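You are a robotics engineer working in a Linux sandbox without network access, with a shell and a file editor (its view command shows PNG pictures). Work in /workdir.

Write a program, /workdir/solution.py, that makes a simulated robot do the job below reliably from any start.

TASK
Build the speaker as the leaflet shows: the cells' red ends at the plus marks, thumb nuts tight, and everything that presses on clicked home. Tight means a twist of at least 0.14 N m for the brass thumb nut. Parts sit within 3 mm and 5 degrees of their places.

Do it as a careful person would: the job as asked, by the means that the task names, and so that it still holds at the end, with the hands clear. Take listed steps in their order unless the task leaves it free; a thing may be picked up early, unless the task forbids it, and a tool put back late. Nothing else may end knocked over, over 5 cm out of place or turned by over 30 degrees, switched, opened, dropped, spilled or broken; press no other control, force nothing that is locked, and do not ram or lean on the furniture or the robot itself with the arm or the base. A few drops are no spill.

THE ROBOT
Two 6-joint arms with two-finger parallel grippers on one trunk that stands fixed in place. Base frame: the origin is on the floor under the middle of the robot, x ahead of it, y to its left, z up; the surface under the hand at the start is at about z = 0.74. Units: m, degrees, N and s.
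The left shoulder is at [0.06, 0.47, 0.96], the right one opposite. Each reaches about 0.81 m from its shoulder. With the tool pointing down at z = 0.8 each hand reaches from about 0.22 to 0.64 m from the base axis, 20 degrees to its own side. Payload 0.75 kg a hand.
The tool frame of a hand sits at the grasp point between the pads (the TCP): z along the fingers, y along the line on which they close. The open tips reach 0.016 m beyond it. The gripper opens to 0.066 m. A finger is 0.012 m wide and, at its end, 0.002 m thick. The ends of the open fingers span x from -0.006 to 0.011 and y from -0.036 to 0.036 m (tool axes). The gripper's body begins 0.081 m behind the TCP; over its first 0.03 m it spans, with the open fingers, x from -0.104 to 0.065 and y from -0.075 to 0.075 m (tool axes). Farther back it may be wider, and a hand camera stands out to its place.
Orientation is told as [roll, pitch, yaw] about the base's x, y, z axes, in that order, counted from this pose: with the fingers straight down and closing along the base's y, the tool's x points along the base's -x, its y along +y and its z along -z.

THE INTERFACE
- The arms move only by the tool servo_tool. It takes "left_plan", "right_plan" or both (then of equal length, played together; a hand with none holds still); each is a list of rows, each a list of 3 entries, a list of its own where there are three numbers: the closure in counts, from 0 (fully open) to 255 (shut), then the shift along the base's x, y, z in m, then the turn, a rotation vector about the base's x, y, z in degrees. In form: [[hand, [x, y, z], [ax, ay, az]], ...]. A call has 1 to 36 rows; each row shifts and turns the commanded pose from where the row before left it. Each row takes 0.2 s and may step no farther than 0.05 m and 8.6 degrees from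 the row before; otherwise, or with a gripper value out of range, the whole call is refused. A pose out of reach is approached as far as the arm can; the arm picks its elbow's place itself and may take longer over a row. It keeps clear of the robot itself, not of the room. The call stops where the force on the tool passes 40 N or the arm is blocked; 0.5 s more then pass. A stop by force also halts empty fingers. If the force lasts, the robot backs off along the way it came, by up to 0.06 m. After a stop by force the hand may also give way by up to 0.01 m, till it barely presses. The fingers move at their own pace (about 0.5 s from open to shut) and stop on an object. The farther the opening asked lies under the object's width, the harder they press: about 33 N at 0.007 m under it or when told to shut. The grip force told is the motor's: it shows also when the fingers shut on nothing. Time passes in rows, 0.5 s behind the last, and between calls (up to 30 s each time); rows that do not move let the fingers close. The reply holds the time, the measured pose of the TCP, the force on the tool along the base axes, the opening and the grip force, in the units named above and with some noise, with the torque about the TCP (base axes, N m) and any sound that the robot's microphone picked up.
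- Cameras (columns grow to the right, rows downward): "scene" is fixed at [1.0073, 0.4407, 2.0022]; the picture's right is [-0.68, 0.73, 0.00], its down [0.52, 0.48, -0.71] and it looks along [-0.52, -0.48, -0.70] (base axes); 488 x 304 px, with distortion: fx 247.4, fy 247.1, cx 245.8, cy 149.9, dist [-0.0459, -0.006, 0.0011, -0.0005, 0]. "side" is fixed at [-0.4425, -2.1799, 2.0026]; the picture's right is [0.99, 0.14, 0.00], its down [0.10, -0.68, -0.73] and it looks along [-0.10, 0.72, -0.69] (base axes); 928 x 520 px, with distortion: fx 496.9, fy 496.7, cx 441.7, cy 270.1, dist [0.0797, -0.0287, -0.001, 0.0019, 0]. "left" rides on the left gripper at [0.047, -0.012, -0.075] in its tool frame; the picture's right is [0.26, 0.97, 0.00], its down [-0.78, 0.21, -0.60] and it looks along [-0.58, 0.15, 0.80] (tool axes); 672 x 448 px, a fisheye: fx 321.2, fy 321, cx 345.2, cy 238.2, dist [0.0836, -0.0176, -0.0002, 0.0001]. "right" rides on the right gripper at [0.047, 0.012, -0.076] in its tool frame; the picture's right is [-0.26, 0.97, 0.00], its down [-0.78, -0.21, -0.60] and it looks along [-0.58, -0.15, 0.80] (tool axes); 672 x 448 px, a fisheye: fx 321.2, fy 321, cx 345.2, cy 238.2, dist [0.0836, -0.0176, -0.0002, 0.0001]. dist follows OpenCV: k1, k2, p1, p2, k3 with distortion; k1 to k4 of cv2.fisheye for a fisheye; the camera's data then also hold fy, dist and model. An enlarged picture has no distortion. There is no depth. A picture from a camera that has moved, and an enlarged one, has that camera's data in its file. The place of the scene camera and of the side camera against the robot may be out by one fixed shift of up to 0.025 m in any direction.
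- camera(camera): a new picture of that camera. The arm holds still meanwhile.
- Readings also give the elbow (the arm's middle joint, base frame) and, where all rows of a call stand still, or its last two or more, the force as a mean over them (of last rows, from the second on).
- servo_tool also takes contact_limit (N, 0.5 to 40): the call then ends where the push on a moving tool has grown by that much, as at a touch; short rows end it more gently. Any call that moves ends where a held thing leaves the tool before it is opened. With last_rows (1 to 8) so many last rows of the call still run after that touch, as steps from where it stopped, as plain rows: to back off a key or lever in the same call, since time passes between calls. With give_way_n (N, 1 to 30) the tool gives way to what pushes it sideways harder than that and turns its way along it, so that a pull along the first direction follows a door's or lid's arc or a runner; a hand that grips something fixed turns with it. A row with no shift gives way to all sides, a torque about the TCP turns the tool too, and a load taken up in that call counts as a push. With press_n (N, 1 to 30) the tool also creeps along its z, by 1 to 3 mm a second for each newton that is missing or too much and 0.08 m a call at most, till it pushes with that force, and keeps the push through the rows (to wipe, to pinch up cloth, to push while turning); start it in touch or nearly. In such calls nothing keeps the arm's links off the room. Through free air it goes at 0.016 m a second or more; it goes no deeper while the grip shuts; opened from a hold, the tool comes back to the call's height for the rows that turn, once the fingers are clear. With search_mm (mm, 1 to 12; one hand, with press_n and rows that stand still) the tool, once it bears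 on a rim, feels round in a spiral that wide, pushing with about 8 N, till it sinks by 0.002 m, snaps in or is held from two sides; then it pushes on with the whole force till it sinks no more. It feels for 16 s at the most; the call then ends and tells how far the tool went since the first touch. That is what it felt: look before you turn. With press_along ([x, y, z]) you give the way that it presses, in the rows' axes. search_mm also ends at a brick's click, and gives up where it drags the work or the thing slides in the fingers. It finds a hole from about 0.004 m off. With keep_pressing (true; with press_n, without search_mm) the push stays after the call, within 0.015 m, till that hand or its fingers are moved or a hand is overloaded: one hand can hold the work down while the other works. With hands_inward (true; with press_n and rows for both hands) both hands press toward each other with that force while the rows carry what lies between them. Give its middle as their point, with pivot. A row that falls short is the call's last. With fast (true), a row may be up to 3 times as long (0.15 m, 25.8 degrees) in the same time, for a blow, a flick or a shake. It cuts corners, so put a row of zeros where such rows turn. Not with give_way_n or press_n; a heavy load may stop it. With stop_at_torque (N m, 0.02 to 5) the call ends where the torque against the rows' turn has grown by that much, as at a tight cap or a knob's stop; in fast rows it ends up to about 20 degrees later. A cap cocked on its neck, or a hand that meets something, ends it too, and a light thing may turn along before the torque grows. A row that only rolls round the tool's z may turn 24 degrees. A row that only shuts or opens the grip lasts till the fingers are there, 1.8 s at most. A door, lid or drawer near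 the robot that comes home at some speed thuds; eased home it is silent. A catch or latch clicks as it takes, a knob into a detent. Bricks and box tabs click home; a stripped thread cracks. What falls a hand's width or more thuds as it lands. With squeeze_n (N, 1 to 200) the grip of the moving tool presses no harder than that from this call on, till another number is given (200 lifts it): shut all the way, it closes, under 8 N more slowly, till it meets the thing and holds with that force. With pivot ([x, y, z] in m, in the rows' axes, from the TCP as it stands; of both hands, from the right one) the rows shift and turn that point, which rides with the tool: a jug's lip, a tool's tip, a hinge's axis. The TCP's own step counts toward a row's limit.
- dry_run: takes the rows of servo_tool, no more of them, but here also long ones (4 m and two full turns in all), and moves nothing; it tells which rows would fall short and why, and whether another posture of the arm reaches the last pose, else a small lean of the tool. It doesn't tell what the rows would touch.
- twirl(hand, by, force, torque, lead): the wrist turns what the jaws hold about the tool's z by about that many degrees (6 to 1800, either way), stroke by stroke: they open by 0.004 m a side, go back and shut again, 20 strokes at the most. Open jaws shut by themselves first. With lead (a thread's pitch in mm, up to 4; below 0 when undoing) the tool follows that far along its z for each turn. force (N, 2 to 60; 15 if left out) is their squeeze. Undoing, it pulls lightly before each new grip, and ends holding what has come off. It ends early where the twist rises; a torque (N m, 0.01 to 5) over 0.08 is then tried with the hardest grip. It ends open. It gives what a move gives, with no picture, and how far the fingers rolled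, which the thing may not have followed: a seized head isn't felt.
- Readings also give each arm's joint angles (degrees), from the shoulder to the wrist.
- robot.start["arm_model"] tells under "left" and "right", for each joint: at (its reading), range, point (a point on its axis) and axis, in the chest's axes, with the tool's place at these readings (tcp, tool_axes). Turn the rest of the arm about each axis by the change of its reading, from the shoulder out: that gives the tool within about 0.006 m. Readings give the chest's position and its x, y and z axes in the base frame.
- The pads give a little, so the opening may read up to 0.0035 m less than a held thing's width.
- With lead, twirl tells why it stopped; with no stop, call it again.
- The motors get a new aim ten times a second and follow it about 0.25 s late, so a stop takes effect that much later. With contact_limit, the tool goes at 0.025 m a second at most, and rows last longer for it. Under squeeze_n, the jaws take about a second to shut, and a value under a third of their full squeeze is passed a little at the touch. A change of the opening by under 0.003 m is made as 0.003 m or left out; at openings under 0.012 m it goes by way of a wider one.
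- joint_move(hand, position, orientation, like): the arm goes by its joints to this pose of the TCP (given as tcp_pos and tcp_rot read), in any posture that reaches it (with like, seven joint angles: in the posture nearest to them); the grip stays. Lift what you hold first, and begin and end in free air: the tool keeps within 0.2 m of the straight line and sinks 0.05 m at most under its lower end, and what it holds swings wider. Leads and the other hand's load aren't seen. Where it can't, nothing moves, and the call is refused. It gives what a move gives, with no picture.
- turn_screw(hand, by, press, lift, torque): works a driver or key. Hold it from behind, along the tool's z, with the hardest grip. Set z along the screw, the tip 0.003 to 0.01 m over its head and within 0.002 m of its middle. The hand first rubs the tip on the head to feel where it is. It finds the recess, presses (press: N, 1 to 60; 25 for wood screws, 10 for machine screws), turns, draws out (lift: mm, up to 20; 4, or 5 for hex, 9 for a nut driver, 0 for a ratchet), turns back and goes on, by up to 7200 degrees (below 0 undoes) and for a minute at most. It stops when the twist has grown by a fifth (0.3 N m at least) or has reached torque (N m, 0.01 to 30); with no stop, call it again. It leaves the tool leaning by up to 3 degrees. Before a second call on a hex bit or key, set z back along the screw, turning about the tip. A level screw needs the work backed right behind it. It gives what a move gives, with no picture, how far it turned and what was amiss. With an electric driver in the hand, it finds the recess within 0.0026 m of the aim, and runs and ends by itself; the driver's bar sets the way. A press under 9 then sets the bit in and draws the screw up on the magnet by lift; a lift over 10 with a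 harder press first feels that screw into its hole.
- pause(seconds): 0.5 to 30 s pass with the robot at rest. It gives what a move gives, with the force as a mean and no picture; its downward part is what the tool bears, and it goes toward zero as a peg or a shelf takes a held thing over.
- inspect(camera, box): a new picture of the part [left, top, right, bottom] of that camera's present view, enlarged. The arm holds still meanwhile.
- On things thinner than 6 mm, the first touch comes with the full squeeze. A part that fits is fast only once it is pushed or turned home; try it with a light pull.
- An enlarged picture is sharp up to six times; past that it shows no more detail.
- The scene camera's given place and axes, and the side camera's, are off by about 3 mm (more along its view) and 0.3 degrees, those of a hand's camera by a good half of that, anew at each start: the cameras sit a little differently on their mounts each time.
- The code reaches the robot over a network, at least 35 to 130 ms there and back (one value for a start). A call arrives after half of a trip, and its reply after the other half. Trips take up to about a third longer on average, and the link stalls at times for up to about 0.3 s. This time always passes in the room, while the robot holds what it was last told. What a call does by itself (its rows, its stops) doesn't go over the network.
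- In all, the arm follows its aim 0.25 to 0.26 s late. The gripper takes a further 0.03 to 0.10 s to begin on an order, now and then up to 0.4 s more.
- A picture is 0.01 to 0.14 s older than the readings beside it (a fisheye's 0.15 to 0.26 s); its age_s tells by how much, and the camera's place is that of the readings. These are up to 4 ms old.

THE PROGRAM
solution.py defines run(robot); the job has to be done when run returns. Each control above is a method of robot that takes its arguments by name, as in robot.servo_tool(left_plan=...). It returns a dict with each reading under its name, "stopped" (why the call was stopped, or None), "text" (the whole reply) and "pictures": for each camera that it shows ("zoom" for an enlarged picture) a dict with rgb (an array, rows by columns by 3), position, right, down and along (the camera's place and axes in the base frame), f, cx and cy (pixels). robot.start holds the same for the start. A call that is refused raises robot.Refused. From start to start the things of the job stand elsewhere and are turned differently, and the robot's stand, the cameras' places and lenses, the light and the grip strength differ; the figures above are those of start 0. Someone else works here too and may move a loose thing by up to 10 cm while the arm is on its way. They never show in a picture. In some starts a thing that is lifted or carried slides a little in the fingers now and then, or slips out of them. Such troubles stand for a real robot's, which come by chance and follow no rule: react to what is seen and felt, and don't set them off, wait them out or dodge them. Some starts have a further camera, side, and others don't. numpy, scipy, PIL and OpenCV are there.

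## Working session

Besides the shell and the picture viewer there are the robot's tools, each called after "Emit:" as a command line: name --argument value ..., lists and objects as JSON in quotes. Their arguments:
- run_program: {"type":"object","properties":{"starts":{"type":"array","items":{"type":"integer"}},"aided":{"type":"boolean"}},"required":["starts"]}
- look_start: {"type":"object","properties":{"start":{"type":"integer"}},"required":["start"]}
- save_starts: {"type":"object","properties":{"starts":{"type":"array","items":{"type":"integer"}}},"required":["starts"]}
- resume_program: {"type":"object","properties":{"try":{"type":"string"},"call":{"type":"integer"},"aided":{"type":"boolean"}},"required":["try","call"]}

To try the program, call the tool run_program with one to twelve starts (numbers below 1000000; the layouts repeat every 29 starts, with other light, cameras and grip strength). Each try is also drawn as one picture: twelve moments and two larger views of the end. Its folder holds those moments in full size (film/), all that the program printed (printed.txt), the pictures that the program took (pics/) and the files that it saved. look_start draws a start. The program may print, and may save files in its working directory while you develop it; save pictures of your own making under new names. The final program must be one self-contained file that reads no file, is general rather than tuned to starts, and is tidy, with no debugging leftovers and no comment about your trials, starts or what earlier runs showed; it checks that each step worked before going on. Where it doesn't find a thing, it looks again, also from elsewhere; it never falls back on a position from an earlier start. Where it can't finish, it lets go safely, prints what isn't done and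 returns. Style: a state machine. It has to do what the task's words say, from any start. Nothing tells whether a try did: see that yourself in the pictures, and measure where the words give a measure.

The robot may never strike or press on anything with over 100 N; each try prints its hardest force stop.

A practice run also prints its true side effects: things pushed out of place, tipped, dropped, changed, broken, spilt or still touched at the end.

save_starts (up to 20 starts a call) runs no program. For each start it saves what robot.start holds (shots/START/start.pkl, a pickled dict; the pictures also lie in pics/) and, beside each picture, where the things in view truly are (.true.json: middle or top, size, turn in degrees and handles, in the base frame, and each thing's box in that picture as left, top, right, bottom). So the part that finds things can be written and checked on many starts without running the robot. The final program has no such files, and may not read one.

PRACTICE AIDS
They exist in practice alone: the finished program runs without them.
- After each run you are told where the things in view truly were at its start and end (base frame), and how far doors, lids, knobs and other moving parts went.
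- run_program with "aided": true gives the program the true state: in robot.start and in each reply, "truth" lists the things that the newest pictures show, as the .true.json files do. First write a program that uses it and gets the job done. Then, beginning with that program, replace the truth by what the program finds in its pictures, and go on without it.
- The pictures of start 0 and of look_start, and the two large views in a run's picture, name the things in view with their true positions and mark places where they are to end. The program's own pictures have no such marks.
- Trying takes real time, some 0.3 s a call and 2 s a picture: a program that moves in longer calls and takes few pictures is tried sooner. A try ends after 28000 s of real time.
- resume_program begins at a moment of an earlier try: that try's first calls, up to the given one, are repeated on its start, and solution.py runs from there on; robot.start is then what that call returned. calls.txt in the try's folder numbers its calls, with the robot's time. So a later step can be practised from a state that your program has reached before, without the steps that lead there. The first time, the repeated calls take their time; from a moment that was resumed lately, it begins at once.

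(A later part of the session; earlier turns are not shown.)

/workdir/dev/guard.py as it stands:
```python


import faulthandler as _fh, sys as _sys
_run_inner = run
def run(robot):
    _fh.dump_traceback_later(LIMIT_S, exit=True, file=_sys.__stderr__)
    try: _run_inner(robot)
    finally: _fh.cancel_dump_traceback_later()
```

```bash
cd /workdir; ls; ls runs | tail -15; wc -l src/*.py; cat build.sh
```

```text
__pycache__
build.sh
dev
mont.py
pics
runs
shots
solution.py
src
start0
summ.py
summ.txt
032_start49
032_start50
032_start52
034_start16
034_start34
034_start37
034_start42
034_start44
034_start46
034_start52
034_start59
034_start6
034_start62
034_start68
034_start77
    82 src/a_geom.py
   116 src/b1_shape.py
   210 src/b2_kit.py
   262 src/c_arm.py
   192 src/d_view.py
   161 src/e_eye.py
   188 src/f_plan.py
   232 src/g_bench.py
   579 src/h_job.py
  2022 total
#!/bin/bash
# build.sh LIMIT_S dev-files...   (LIMIT_S=0: final build, no guard)
cd /workdir; L=$1; shift
cat src/*.py "$@" > solution.py
if [ "$L" != 0 ]; then sed "s/LIMIT_S/$L/" dev/guard.py >> solution.py; fi
grep -n "while " solution.py; python3 -m py_compile solution.py && wc -l solution.py
```

```bash
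cd /workdir; cat src/h_job.py
```

```text
# ---------------------------------------------------------------- the job

MOST_STATES, MOST_TRIES, MOST_TROUBLES = 400, 9, 30
PRESS_FORCES = (5, 9, 13, 17, 21, 25)
PATCH = (0.10, 0.16)
PUSH_FORCES = (12, 18, 23, 27, 30, 33)
MOST_STROKES, WRIST_SWING = 12, 160 * DEG
NUT_TWIST, WRIST_FRICTION = 0.14, 0.05


class Job:
    """The state machine: each state does its work, checks it, and returns the name of the next."""

    def __init__(self, robot):
        self.robot = robot
        self.arms = {side: Arm(robot, side) for side in ("left", "right")}
        self.left, self.right = self.arms.values()
        self.left.partner, self.right.partner = self.right, self.left
        self.eyes = {arm: Eye(arm) for arm in self.arms.values()}
        self.bench = Bench()
        self.arm = self.left
        self.step = self.item = self.spot = self.target = None
        self.state = "prepare"
        self.troubles = self.drags = 0
        self.doubted = False

    def run(self):
        for _ in range(MOST_STATES):
            if self.state == "finish":
                break
            self.advance()
        self.finish()

    def advance(self):
        try:
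            self.state = getattr(self, self.state)()
        except (Trouble, self.robot.Refused) as trouble:
            print(f"{self.state}: {trouble}")
            self.troubles += 1
            self.state = "recover" if self.troubles < MOST_TROUBLES else "finish"

    # ------------------------------------------------------------ helpers

    @property
    def eye(self):
        return self.eyes[self.arm]

    def park(self, arm):
        goal = tool_pose((0.35, 0.93 * arm.shoulder[1], 0.99), 0.0)
        if arm.miss(goal)[0] > 0.03:
            arm.travel(goal)

    def use(self, arm):
        self.park(arm.partner)
        self.arm = arm

    def view_of(self, centre, extent, distance, swing=0.0, lean=0.0):
        """Goes to look at a region from above."""
        self.arm.travel(self.eye.lookout(centre, distance, swing * DEG, lean * DEG))
        return self.eye.look(around(centre, *extent))

    def view_patch(self, centre, extent=PATCH, distance=0.28, heading=0.0):
        return self.view_of(centre, extent, distance, heading - self.arm.bearing(centre) / DEG)

    def first_sight(self, shape, region, level, turns, wanted=1):
        """Finds things of a shape in a wide region, looking from several places if need be."""
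        for offset, swing in (((0, 0), 0), ((-0.08, 0), 30), ((0.08, 0), -30), ((0, 0.1), 0), ((0, -0.1), 0)):
            centre = np.array([*np.add(region, offset), level])
            view = self.view_patch(centre, (0.2, 0.27), 0.38, swing)
            found = [seen for seen in discover(view, shape, centre, (0.17, 0.2), turns) if seen.score > 0.45]
            if found:
                return found
        raise Trouble(f"the {shape.name} is nowhere to be seen")

    def study(self, shape, guess, level, angles=SURVEY_ANGLES):
        """Looks at a level thing from several sides and calibrates the arm by it; gives its pose and the views."""
        name, views = f"{shape.name} {len(self.eye.landmarks)}", []
        for distance, swing, lean in angles:
            view = self.view_of(carry(guess, shape.middle), np.ptp(carry(guess, shape.corners), axis=0)[:2] / 2 + 0.03, distance, swing, lean)
            centre = np.r_[guess[:2, 3], level]
            turns = yaw_of(guess) + np.arange(-8, 9, 2) * DEG * (shape.round_about is None)
            found = discover(view, shape, centre, (0.04, 0.04), np.unique(turns), 2)
            if found and found[0].score > 0.45:
                self.eye.note(name, found[0], level, shape.round_about is not None)
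                views.append((view, found[0].pose))
                guess = self.eye.calibrate()[name]
        if len(views) < 2:
            raise Trouble(f"the {shape.name} does not show clearly")
        return guess, views

    # ------------------------------------------------------------ getting to know the table

    def prepare(self):
        for arm in sorted(self.arms.values(), key=lambda arm: arm.pose[2, 3]):
            self.park(arm)
        for eye in self.eyes.values():
            eye.learn_mount()
        return "survey"

    def survey(self):
        """Calibrates each arm by a big part in its tray and by the shell, which also ties the two together."""
        bench, angles = self.bench, ((0.3, 0, 0), *SURVEY_ANGLES)
        shells, facing = [], 0.0
        for arm, part, region in ((self.left, PANEL, PANEL_REGION), (self.right, GRILLE, GRILLE_REGION)):
            self.use(arm)
            found = self.first_sight(part.shape, region, part.rest, np.arange(-115, -64, 3) * DEG if part is PANEL else [0.0])
            self.study(part.shape, levelled(found[0].pose), part.rest, angles)
            guess = shells[0] if shells else self.first_sight(SHELL, SHELL_REGION, TABLE_Z, np.arange(0, 180, 3) * DEG)[0].pose
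            shell, views = self.study(SHELL, levelled(guess), TABLE_Z, angles)
            shells.append(shell)
            facing += sum(bench.faces_right_way(view, pose) for view, pose in views)
        self.tie_arms(*shells)
        places = {arm: eye.calibrate() for arm, eye in self.eyes.items()}
        (panel, bench.shell), (grille, _) = (list(places[arm].values())[-2:] for arm in (self.left, self.right))
        if facing < 0:
            bench.shell = bench.shell @ frame(about_z(np.pi))
        bench.enter(Item(PANEL, panel, 1.0))
        bench.trays["left"] = frame(about_z(yaw_of(panel) + np.pi / 2), (*panel[:2, 3], TABLE_Z)) @ shift(x=-0.095)
        bench.trays["right"] = shift(*grille[:2, 3], TABLE_Z)
        self.place_right_tray()
        return "take_stock"

    def tie_arms(self, left_shell, right_shell):
        """Turns each arm about its shoulder till both see the shell in one place."""
        columns = [np.r_[1.0, np.cross(UP, shell[:3, 3] - arm.shoulder)[:2]] * sign
                   for arm, shell, sign in ((self.left, left_shell, 1), (self.right, right_shell, -1))]
        weights = 1 / np.array([0.4 * DEG, 2 * MM, 2 * MM])
        turns = np.linalg.lstsq(np.r_[np.transpose(columns) * weights[:, None], np.eye(2) / (2 * DEG)],
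                                np.r_[gap(right_shell, left_shell)[2:5] * weights, 0, 0], rcond=None)[0]
        for arm, angle in zip((self.left, self.right), turns):
            arm.errors[0] += angle * arm.axes[0, 2]

    def place_right_tray(self):
        """The right tray lies under the two grilles."""
        self.use(self.right)
        centre = self.bench.trays["right"][:3, 3]
        view = self.view_patch(centre, (0.11, 0.2), 0.3)
        self.bench.take_in(view, centre, (0.1, 0.19), (GRILLE, DRIVER))
        grilles = sorted((item.pose[:2, 3] for item in self.bench.stock if item.part is GRILLE), key=lambda place: place[1])
        if len(grilles) == 2:
            across = grilles[1] - grilles[0]
            yaw = np.clip(np.arctan2(-across[0], across[1]), -12 * DEG, 12 * DEG)
            self.bench.trays["right"] = frame(about_z(yaw), (*np.mean(grilles, axis=0), TABLE_Z)) @ shift(x=-0.02)

    def take_stock(self):
        """Looks over the trays and between them for the loose parts, and for the table's edge."""
        bench = self.bench
        for side in ("right", "left"):
            self.use(self.arms[side])
            parts = [part for part in bench.wanted(side) if part is not PANEL]
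            views = [(self.view_patch(centre), centre) for owner, centre in bench.patches()[0] if owner == side]
            for view, centre in views:
                bench.take_in(view, centre, PATCH, parts)
            for view, centre in views:
                bench.take_in(view, centre, PATCH, [part for part in parts if part.topples and part is not NUT and bench.lacking(part) > 0], True)
        near = np.array([bench.trays["left"][0, 3] - 0.21, bench.trays["left"][1, 3] - 0.25, TABLE_Z])
        bench.find_table_edge(self.view_of(near, (0.09, 0.17), 0.3))
        return "shift_shell"

    def search(self):
        """Looks over the table again for the part that is next: where it last was, then outward from its tray,
        and each time from another side."""
        bench, step, part = self.bench, self.step, self.step.part
        home = bench.trays[part.home][:3, 3]
        near, far = (sorted(patches, key=lambda patch: np.linalg.norm(patch[1] - home)) for patches in bench.patches())
        last = [("left" if self.item.middle[1] > 0 else "right", self.item.middle)] if self.item else []
        for k, (side, centre) in enumerate(last + near[:4] + far[:5] + near[4:] + far[5:]):
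            self.use(self.arms[side])
            centre = np.r_[centre[:2], TRAY_Z]
            extra = 0.1 * (part is PANEL) + 0.03 * (k < len(last))
            extent = np.maximum(PATCH, 0.13 * (k < len(last)))
            view = self.view_patch(centre, np.add(PATCH, extra), 0.28 + extra, (0, 25, -25)[step.tries % 3])
            for lying in (False, True)[:1 + part.topples]:
                if not any(item.score > SURE for item in bench.fit_for(step)):
                    for on_speaker in (False, True)[:1 + bench.over_speaker(centre, 0.1)]:
                        bench.take_in(view, centre, extent, [part], lying, on_speaker)
            if any(item.score > (SURE if k < 7 else 0.0) for item in bench.fit_for(step)):
                break
        return "choose"

    def find_speaker(self):
        """Finds the shell again, also if it has been moved."""
        bench = self.bench
        centre = carry(bench.shell, SHELL.middle)
        for extent, distance, swing in ((0.025, 0.27, 0), (0.11, 0.36, 20), (0.11, 0.36, -30)):
            view = self.view_of(centre, np.ptp(carry(bench.shell, SHELL.corners), axis=0)[:2] / 2 + extent, distance, swing)
            seen = bench.sight_speaker(view, 5)
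            if seen.score < FOUND:
                seat = shift(z=PANEL_SEAT * MM * bench.closed)
                turns = yaw_of(bench.shell) + np.arange(-45, 46, 3) * DEG
                found = discover(view, PANEL.shape if bench.closed else SHELL, (bench.shell @ seat)[:3, 3], (0.12, 0.12), turns)
                if found and found[0].score > seen.score:
                    seen = found[0]
                    seen.pose = seen.pose @ inverse(seat)
            if seen.score > 0.45:
                bench.shell = frame(about_z(yaw_of(seen.pose)), (*seen.pose[:2, 3], TABLE_Z))
                return seen.pose
        raise Trouble("the shell does not show clearly")

    def shift_shell(self):
        """Slides the shell by its wall to where both hands reach it well."""
        bench = self.bench
        goal = bench.best_place(self.left, self.right)
        now, best = shell_trouble(np.array([bench.shell, goal]), self.left, self.right, bench.table_edge)
        plan = now > max(best + 0.008, 0) and self.drags < 7 and plan_drag(
            [self.left, self.right], bench.shell, goal, bench.obstacles(), bench.table_edge)
        if not plan:
            return "settle_in"
        arm, grip, poses = plan
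        self.drags += 1 if len(poses) > 4 else 3
        self.use(arm)
        arm.set_opening(0.02)
        arm.travel(arm.within_reach(shift(z=HOVER + 0.02) @ bench.shell @ grip))
        seen = bench.sight_speaker(self.eye.look(around(carry(bench.shell, grip[:3, 3]), 0.09, 0.09)), 5)
        if seen.score > 0.45 and np.abs(gap(seen.pose, bench.shell)[3:]).max() < 0.015:
            self.hover_over(seen.pose @ grip, 0.024)
            self.close_on(seen.pose @ grip, 2.8 * MM)
            height = (arm.pose @ inverse(grip))[2, 3] - TABLE_Z
            free = arm.move(*(shift(z=height) @ poses[1:] @ grip), pace=0.015, rests=3)
            bench.shell = frame(about_z(yaw_of(arm.pose @ inverse(grip))), (*(arm.pose @ inverse(grip))[:2, 3], TABLE_Z))
            arm.require(free, arm.pose, np.inf)
            self.let_go(0.02)
        self.find_speaker()
        return "shift_shell"

    def settle_in(self):
        """Calibrates both arms once more, from close by, where the work is done."""
        shells = {}
        for arm in (self.right, self.left):
            self.use(arm)
            shells[arm] = self.study(SHELL, self.bench.shell, TABLE_Z, CLOSE_ANGLES)[0]
        self.tie_arms(shells[self.left], shells[self.right])
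        self.eyes[self.right].calibrate()
        self.bench.shell = list(self.eye.calibrate().values())[-1]
        return "choose"

    # ------------------------------------------------------------ handling

    def hover_over(self, tool, depth):
        arm, above = self.arm, shift(z=depth) @ tool
        arm.require(arm.move(above, pace=0.015), above, 0.012)
        arm.settle(above, 0.8 * MM)

    def close_on(self, tool, width):
        """Goes down round a thing from just above it, and shuts the fingers on it."""
        arm = self.arm
        left = arm.glide(tool, 0.006)
        if left > 3.5 * MM:
            raise Trouble("the fingers came down on something")
        if arm.lift > TOUCH_FORCE or left > 1 * MM:
            arm.bear_down(0)
        else:
            arm.settle(tool, 1.0 * MM, 2)
        self.shut_on(width)

    def shut_on(self, width):
        self.arm.set_opening(0)
        if not -4.5 * MM < self.arm.opening - width < 2 * MM:
            raise Trouble("the fingers did not shut on the part")

    def let_go(self, width, part=None):
        """Opens the fingers and lifts them, to where the camera has the part in view."""
        arm = self.arm
        arm.set_opening(width)
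        arm.load = None
        above = self.peek_pose(part, arm.pose, HOVER) if part else arm.within_reach(shift(z=HOVER) @ arm.pose)
        arm.require(arm.move(shift(z=0.022) @ arm.pose, above, pace=0.015, rests=3 * bool(part)), above, np.inf)

    def choose(self):
        """Takes the leaflet's next step, and plans which hand does it and how."""
        bench = self.bench
        step = next((step for step in bench.steps if not step.done), None)
        if step is not self.step:
            self.step, self.item = step, None
        if step is None or step.tries >= MOST_TRIES:
            return "finish"
        step.tries += 1
        if step is bench.steps[0]:
            bench.assign_cells()
        items = bench.fit_for(step)
        if not items:
            return "search"
        items = [item for item in items if item.score > SURE] or items
        cost, grip, arm, self.spot, self.item = plan_handling(bench, [self.left, self.right], items, bench.shell @ step.seat)
        if cost > HOPELESS:
            for item in items:
                bench.strike(item)
            raise Trouble(f"no hand can take the {step.part.name} to its place")
        self.item.pose = best_spin(arm, step.part, self.item.pose, grip, bench.loose(self.item) + bench.built(), jaw_width(step.part))[1]
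        arm.grip = grip
        self.use(arm)
        return "pick"

    def pick(self):
        """Comes closer to the part look by look, the last from just above it, and takes it."""
        arm, item, part = self.arm, self.item, self.item.part
        arm.set_opening(jaw_width(part))
        depth = carry(item.pose, part.shape.corners)[:, 2].max() - carry(item.pose @ arm.grip, FINGER_POINTS)[:, 2].min() + 4 * MM
        across, close = 5, False
        for _ in range(4):
            before = item.pose
            if close:
                self.hover_over(item.pose @ arm.grip, depth)
            else:
                arm.travel(self.peek_pose(part, item.pose @ arm.grip, max(HOVER, depth + 0.015)))
            view = self.eye.look(carry(item.pose, part.shape.corners + np.sign(part.shape.corners - part.shape.middle) * 0.015))
            seen = pinpoint(view, item.shape, item.pose, item.spread(across), self.bench.loose(item))
            if part.topples and across > 2 and seen.score < 0.8:
                rivals = [rival for lying in (False, True) for rival in spot_parts(view, part, item.floor, part.shape.size[:2], self.bench.built(), lying)]
                rival = max(rivals, key=lambda rival: rival.score - 0.05 * rival.lying, default=item)
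                if rival is not item and rival.score > seen.score + 0.05 and rival.pose[:3, 2] @ item.pose[:3, 2] < 0.9:
                    item.pose, item.score = rival.pose, rival.score
                    return "choose"
            if seen.score < (0.3 if close else 0.45):
                self.bench.strike(item)
                return "search"
            moved = np.linalg.norm(carry(before, part.spot) - carry(seen.pose, part.spot))
            if close and moved < 3 * MM:
                break
            item.pose, across, close = seen.pose, 2, moved < 5 * MM or across == 2
        tool = item.pose @ arm.grip
        self.close_on(tool, part.width)
        self.bench.stock.remove(item)
        arm.heard.clear()
        arm.grip = inverse(item.pose) @ arm.pose
        arm.grip, arm.load = arm.grip @ shift(y=carry(inverse(arm.grip), part.spot)[1]), part
        above = arm.within_reach(shift(z=HOVER) @ tool)
        arm.require(arm.move(shift(z=0.015) @ tool, above, pace=0.012, rests=0), above, np.inf)
        return "place" if self.spot is None else "set_down"

    def peek_pose(self, part, tool, height, aside=None):
        """Above a tool pose, and a little aside so that the camera sees past the fingers and the part."""
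        if aside is None:
            aside = -unit(tool[:3, 0] * (1, 1, 0)) * min(part.shape.size[:2].min() / 2, 0.045)
        for share in (1.0, 0.8, 0.5, 0.0):
            pose = shift(*(aside * share + UP * height)) @ tool
            if self.arm.strain(pose) < 0.9:
                break
        return self.arm.within_reach(pose)

    def holds(self, part):
        return self.arm.closure == 255 and -4.5 * MM < self.arm.opening - part.width < 2.5 * MM

    def look_past_part(self, points):
        """A view of these points and of the held part, by which it corrects the grip."""
        arm, part = self.arm, self.step.part
        if not self.holds(part):
            raise Trouble(f"the {part.name} has left the fingers")
        corners = carry(arm.pose @ inverse(arm.grip), np.clip(part.shape.corners, part.spot - 0.09, part.spot + 0.09))
        view = self.eye.look(np.r_[corners, points])
        view.covers.pop()
        spread = np.array([1.0 * DEG, 3 * DEG, 0.7 * DEG, 2 * MM, 0.4 * MM, 1.5 * MM])
        seen = pinpoint(view, part.shape, arm.pose @ inverse(arm.grip), spread, pivot=arm.pose @ shift(z=0.012))
        if seen.score > 0.35:
            arm.grip = inverse(seen.pose) @ arm.pose
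        view.covers.append((part.shape, arm.pose @ inverse(arm.grip)))
        return view

    def set_down(self):
        """Leaves the part where the other hand reaches it."""
        arm, bench, part = self.arm, self.bench, self.step.part
        target = best_spin(arm, part, self.spot, arm.grip, bench.loose() + bench.built(), part.width + 0.006)[1]
        arm.travel(self.peek_pose(part, target @ arm.grip, HOVER))
        seen = bench.sight_speaker(self.look_past_part(around(target[:3, 3], 0.055, 0.055)), 4, target[:3, 3])
        if seen.score > 0.45 and target[2, 3] > TRAY_Z:
            target = seen.pose @ inverse(bench.shell) @ target
        above = shift(z=0.012) @ target @ arm.grip
        arm.require(arm.move(above, pace=0.015), above, 0.012)
        arm.settle(above, 1.5 * MM)
        arm.glide(shift(z=-4 * MM) @ target @ arm.grip)
        arm.bear_down(0)
        self.item.pose = frame(target[:3, :3], (*(arm.pose @ inverse(arm.grip))[:2, 3], self.spot[2, 3]))
        self.let_go(jaw_width(part))
        bench.stock.append(self.item)
        return "choose"

    def place(self):
        """Brings the part over its seat by what the camera shows of both."""
        arm, bench, step, part = self.arm, self.bench, self.step, self.step.part
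        seat = inverse(bench.shell) @ best_spin(arm, part, bench.shell @ step.seat, arm.grip, bench.built(), part.width + 0.006)[1]
        half = 0.05 + min(part.shape.size[1] / 2, 0.03)
        for k, across in enumerate((4, 1.0)[:1 if part is PANEL else 2]):
            tool, spot = bench.shell @ seat @ arm.grip, carry(bench.shell @ seat, part.spot * (1, 1, 0))
            aside = bench.shell[:3, 0] * 0.085 if part is PANEL else None
            arm.travel(shift(z=part.entry + 0.01) @ tool if k else self.peek_pose(part, tool, part.entry + 0.028, aside))
            view = self.look_past_part(around(spot, half, half))
            seen = bench.sight_speaker(view, across, spot)
            if seen.score > 0.55 and seen.shown > (0.3 if k else 0.2):
                bench.shell = seen.pose
            elif not k and not self.doubted:
                self.doubted = True
                raise Trouble(f"the seat of the {part.name} does not show clearly")
            if step.peg and not k:
                foot = bench.shell @ shift(*seat[:2, 3], PANEL_TOP * MM)
                others = [thing for thing in bench.built()[1:] if np.linalg.norm((thing[1] - foot)[:2, 3]) > 5 * MM]
                peg = pinpoint(view, step.peg, foot, leeway(0.2, 0.1, 0.8, 0.3), others, good=0.0)
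                if peg.score > 0.5:
                    seat[:2, 3] = (inverse(bench.shell) @ peg.pose)[:2, 3]
        self.target, self.doubted = bench.shell @ seat, False
        return "insert"

    def insert(self):
        """Lowers the part; where it comes down on a rim, lifts it and tries a little to the side."""
        arm, part = self.arm, self.step.part
        for offset in np.r_[np.zeros((1, 3)), ring_points(1.5 * MM, 0, 6)[[0, 3, 1, 4, 2, 5]]]:
            tool = shift(*offset) @ self.target @ arm.grip
            above = shift(z=part.entry + 3.5 * MM) @ tool
            arm.require(arm.move(above, pace=0.015), above, 0.012)
            arm.settle(above, 0.5 * MM, 8)
            say('   above', gap(arm.pose, above) / np.repeat([DEG, MM], 3))
            arm.glide(shift(z=-4 * MM) @ tool, 0.003)
            say('   left %.1f' % (self.height_left() / MM), 'miss', gap(arm.pose @ inverse(arm.grip), self.target) / np.repeat([DEG, MM], 3))
            if "snap" in arm.heard or self.height_left() < part.entry - 2.5 * MM or not self.holds(part):
                return "press"
        raise Trouble(f"the {part.name} does not go in")

    def height_left(self):
        """How far the held part still stands above its seat."""
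        return (self.arm.pose @ inverse(self.arm.grip) - self.target)[2, 3]

    def press_till_click(self, forces):
        arm = self.arm
        for force in forces:
            if "snap" in arm.heard or (arm.load and not self.holds(arm.load)) or not arm.bear_down(force):
                break
            say('   left %.1f' % (self.height_left() / MM))
        arm.bear_down(0)

    def press(self):
        part = self.step.part
        self.press_till_click(PRESS_FORCES if part.clicks else PRESS_FORCES[:1])
        self.let_go(min(part.width + 0.009, OPEN_WIDTH), part)
        return "check"

    def sight_seated(self, across):
        """Looks at the step's seat; gives the sighting of the part there, and how far it lies off the seat."""
        bench, step, part = self.bench, self.step, self.step.part
        seat = bench.shell @ step.seat
        centre = carry(seat, part.shape.middle)
        view = self.eye.look(around(centre, *np.ptp(carry(seat, part.shape.corners), axis=0) / 2 + (0.035, 0.035, 0)))
        view.covers.append((part.shape, seat))
        speaker = bench.sight_speaker(view, across, centre)
        if speaker.score > 0.5:
            bench.shell = speaker.pose
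        view.covers.pop()
        seat = bench.shell @ step.seat
        seen = pinpoint(view, part.shape, seat, leeway(3, 2, 2, 4), bench.built())
        say('   off seat', gap(seen.pose, seat) / np.repeat([DEG, MM], 3))
        return seen, gap(seen.pose, seat)

    def check(self):
        """Makes sure that the part sits in its place and is fast; takes it again if it lies askew."""
        bench, step, part = self.bench, self.step, self.step.part
        step.fast |= part.clicks and "snap" in self.arm.heard
        for swing in (None, 0, 40, -40)[part is PANEL:]:
            if swing is not None:
                centre = carry(bench.shell @ step.seat, part.shape.middle)
                self.arm.travel(self.eye.lookout(centre, 0.27 if part is PANEL else 0.18, swing * DEG))
            seen, off = self.sight_seated(3)
            if seen.score > 0.45 or step.fast:
                break
        centred = np.hypot(*off[3:5]) < 2.5 * MM and np.linalg.norm(off[:3]) < (2.5 if part is PANEL else 6) * DEG
        if step.fast or (seen.score > 0.45 and centred and part in (BOARD, PANEL, DRIVER) and off[5] < 2.2 * MM):
            step.done = True
            return "choose"
        self.item.pose, self.target = seen.pose, seen.pose
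        if seen.score <= 0.45:
            self.find_speaker()
            return "search"
        if centred and (part.clicks or part is NUT):
            return "screw" if part is NUT else "push"
        bench.stock.append(self.item)
        return "choose"

    def push(self):
        """Presses a part that has not clicked once more, with the fingertips on its top."""
        arm, step, part = self.arm, self.step, self.step.part
        step.tries += 1
        if step.tries > MOST_TRIES:
            return "finish"
        top = carry(self.target, (*part.spot[:2], part.top))
        tool = grip_pose(top, heading_of(arm.pose), np.arccos(min(-arm.pose[2, 2], 1.0)))
        arm.set_opening(part.width - 6 * MM)
        above = shift(z=8 * MM) @ tool
        arm.require(arm.move(above, pace=0.015), above, 0.012)
        arm.settle(above, 0.8 * MM)
        arm.glide(shift(z=-4 * MM) @ tool, 0.003)
        self.press_till_click(PUSH_FORCES)
        arm.move(shift(z=8 * MM) @ arm.pose, rests=0)
        self.let_go(jaw_width(part), part)
        return "check"

    def screw(self):
        """Turns the nut down, stroke by stroke, till it feels tight."""
        arm, step = self.arm, self.step
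        step.tries += 1
        if step.tries > MOST_TRIES:
            return "finish"
        arm.find_roll_axis()
        for stroke in range(MOST_STROKES):
            arm.set_opening(jaw_width(NUT))
            arm.require(arm.roll(arm.twist - WRIST_SWING, rests=2), arm.pose, np.inf)
            seen, off = self.sight_seated(3)
            if seen.score < 0.4:
                raise Trouble("the thumb nut does not show on its stud")
            tool = grip_pose(carry(seen.pose, NUT.spot + (0, 0, 1 * MM)), heading_of(arm.pose), 0.0, 0.7 * MM)
            astray = (arm.pose - tool)[:3, 3]
            say('   astray', astray / MM)
            if np.hypot(*astray[:2]) > 1.6 * MM or not -1.3 * MM < astray[2] < 2.2 * MM:
                self.hover_over(tool, 4 * MM if stroke else 13 * MM)
                self.close_on(tool, NUT.width)
            else:
                self.shut_on(NUT.width)
            if not arm.roll(arm.twist + WRIST_SWING, (23 if off[5] > 1.5 * MM else 12) * DEG, stop_at_torque=0.12):
                step.fast = off[5] < 2.2 * MM and self.feels_tight()
                break
        self.let_go(jaw_width(NUT), NUT)
        return "check"

    def feels_tight(self):
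        """Twists on a little at a time; tells whether the nut bore well more than the twist asked for."""
        arm, torques = self.arm, [0.0, 0.0]
        for _ in range(7):
            if arm.twist < -170 * DEG or not self.holds(NUT) or torques[-2] > 1.4 * NUT_TWIST:
                break
            arm.roll(2.5 * DEG, rests=3)
            torques = sorted([*torques, arm.torque - WRIST_FRICTION])
        say('   torques', np.array(torques))
        return torques[-2] > 1.15 * NUT_TWIST

    # ------------------------------------------------------------ when things go wrong, and the end

    def back_off(self):
        arm = self.arm
        return arm.move(arm.within_reach(shift(z=np.clip(TRAVEL_Z - arm.pose[2, 3], 0, HOVER)) @ arm.pose), pace=0.015)

    def recover(self):
        """Gets the hand clear, leaving behind a part that is caught, finds the speaker again and goes on from there."""
        arm, bench = self.arm, self.bench
        lost = arm.load and not (self.holds(arm.load) and self.back_off())
        if lost:
            self.item.pose, arm.load = arm.pose @ inverse(arm.grip), None
        if not arm.load:
            arm.set_opening(min(max(arm.opening + 0.006 * (arm.closure == 255), 0.012), OPEN_WIDTH))
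            self.back_off()
        if bench.table_edge is None:
            return "take_stock" if bench.trays else "survey"
        if lost:
            return "check" if np.linalg.norm((self.item.pose - bench.shell @ self.step.seat)[:2, 3]) < 0.03 else "search"
        self.find_speaker()
        if self.step is None:
            return "shift_shell"
        if not arm.load:
            return "choose"
        self.step.tries += 1
        return "finish" if self.step.tries > MOST_TRIES else "place" if self.spot is None else "set_down"

    def finish(self):
        """Puts down what a hand still holds, takes the hands away, and tells how far the job got."""
        arm = self.arm
        try:
            if arm.load and self.holds(arm.load):
                tool = self.item.pose @ arm.grip
                arm.travel(arm.within_reach(shift(z=0.02) @ tool))
                arm.glide(tool)
                arm.bear_down(0)
                self.let_go(jaw_width(arm.load))
            for arm in (arm, arm.partner):
                self.park(arm)
        except (Trouble, self.robot.Refused) as trouble:
            print(f"finish: {trouble}")
        missing = [step.part.name for step in self.bench.steps if not step.done]
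        print("Not done: " + ", ".join(missing) if missing else "The speaker is built.")


def run(robot):
    Job(robot).run()
```

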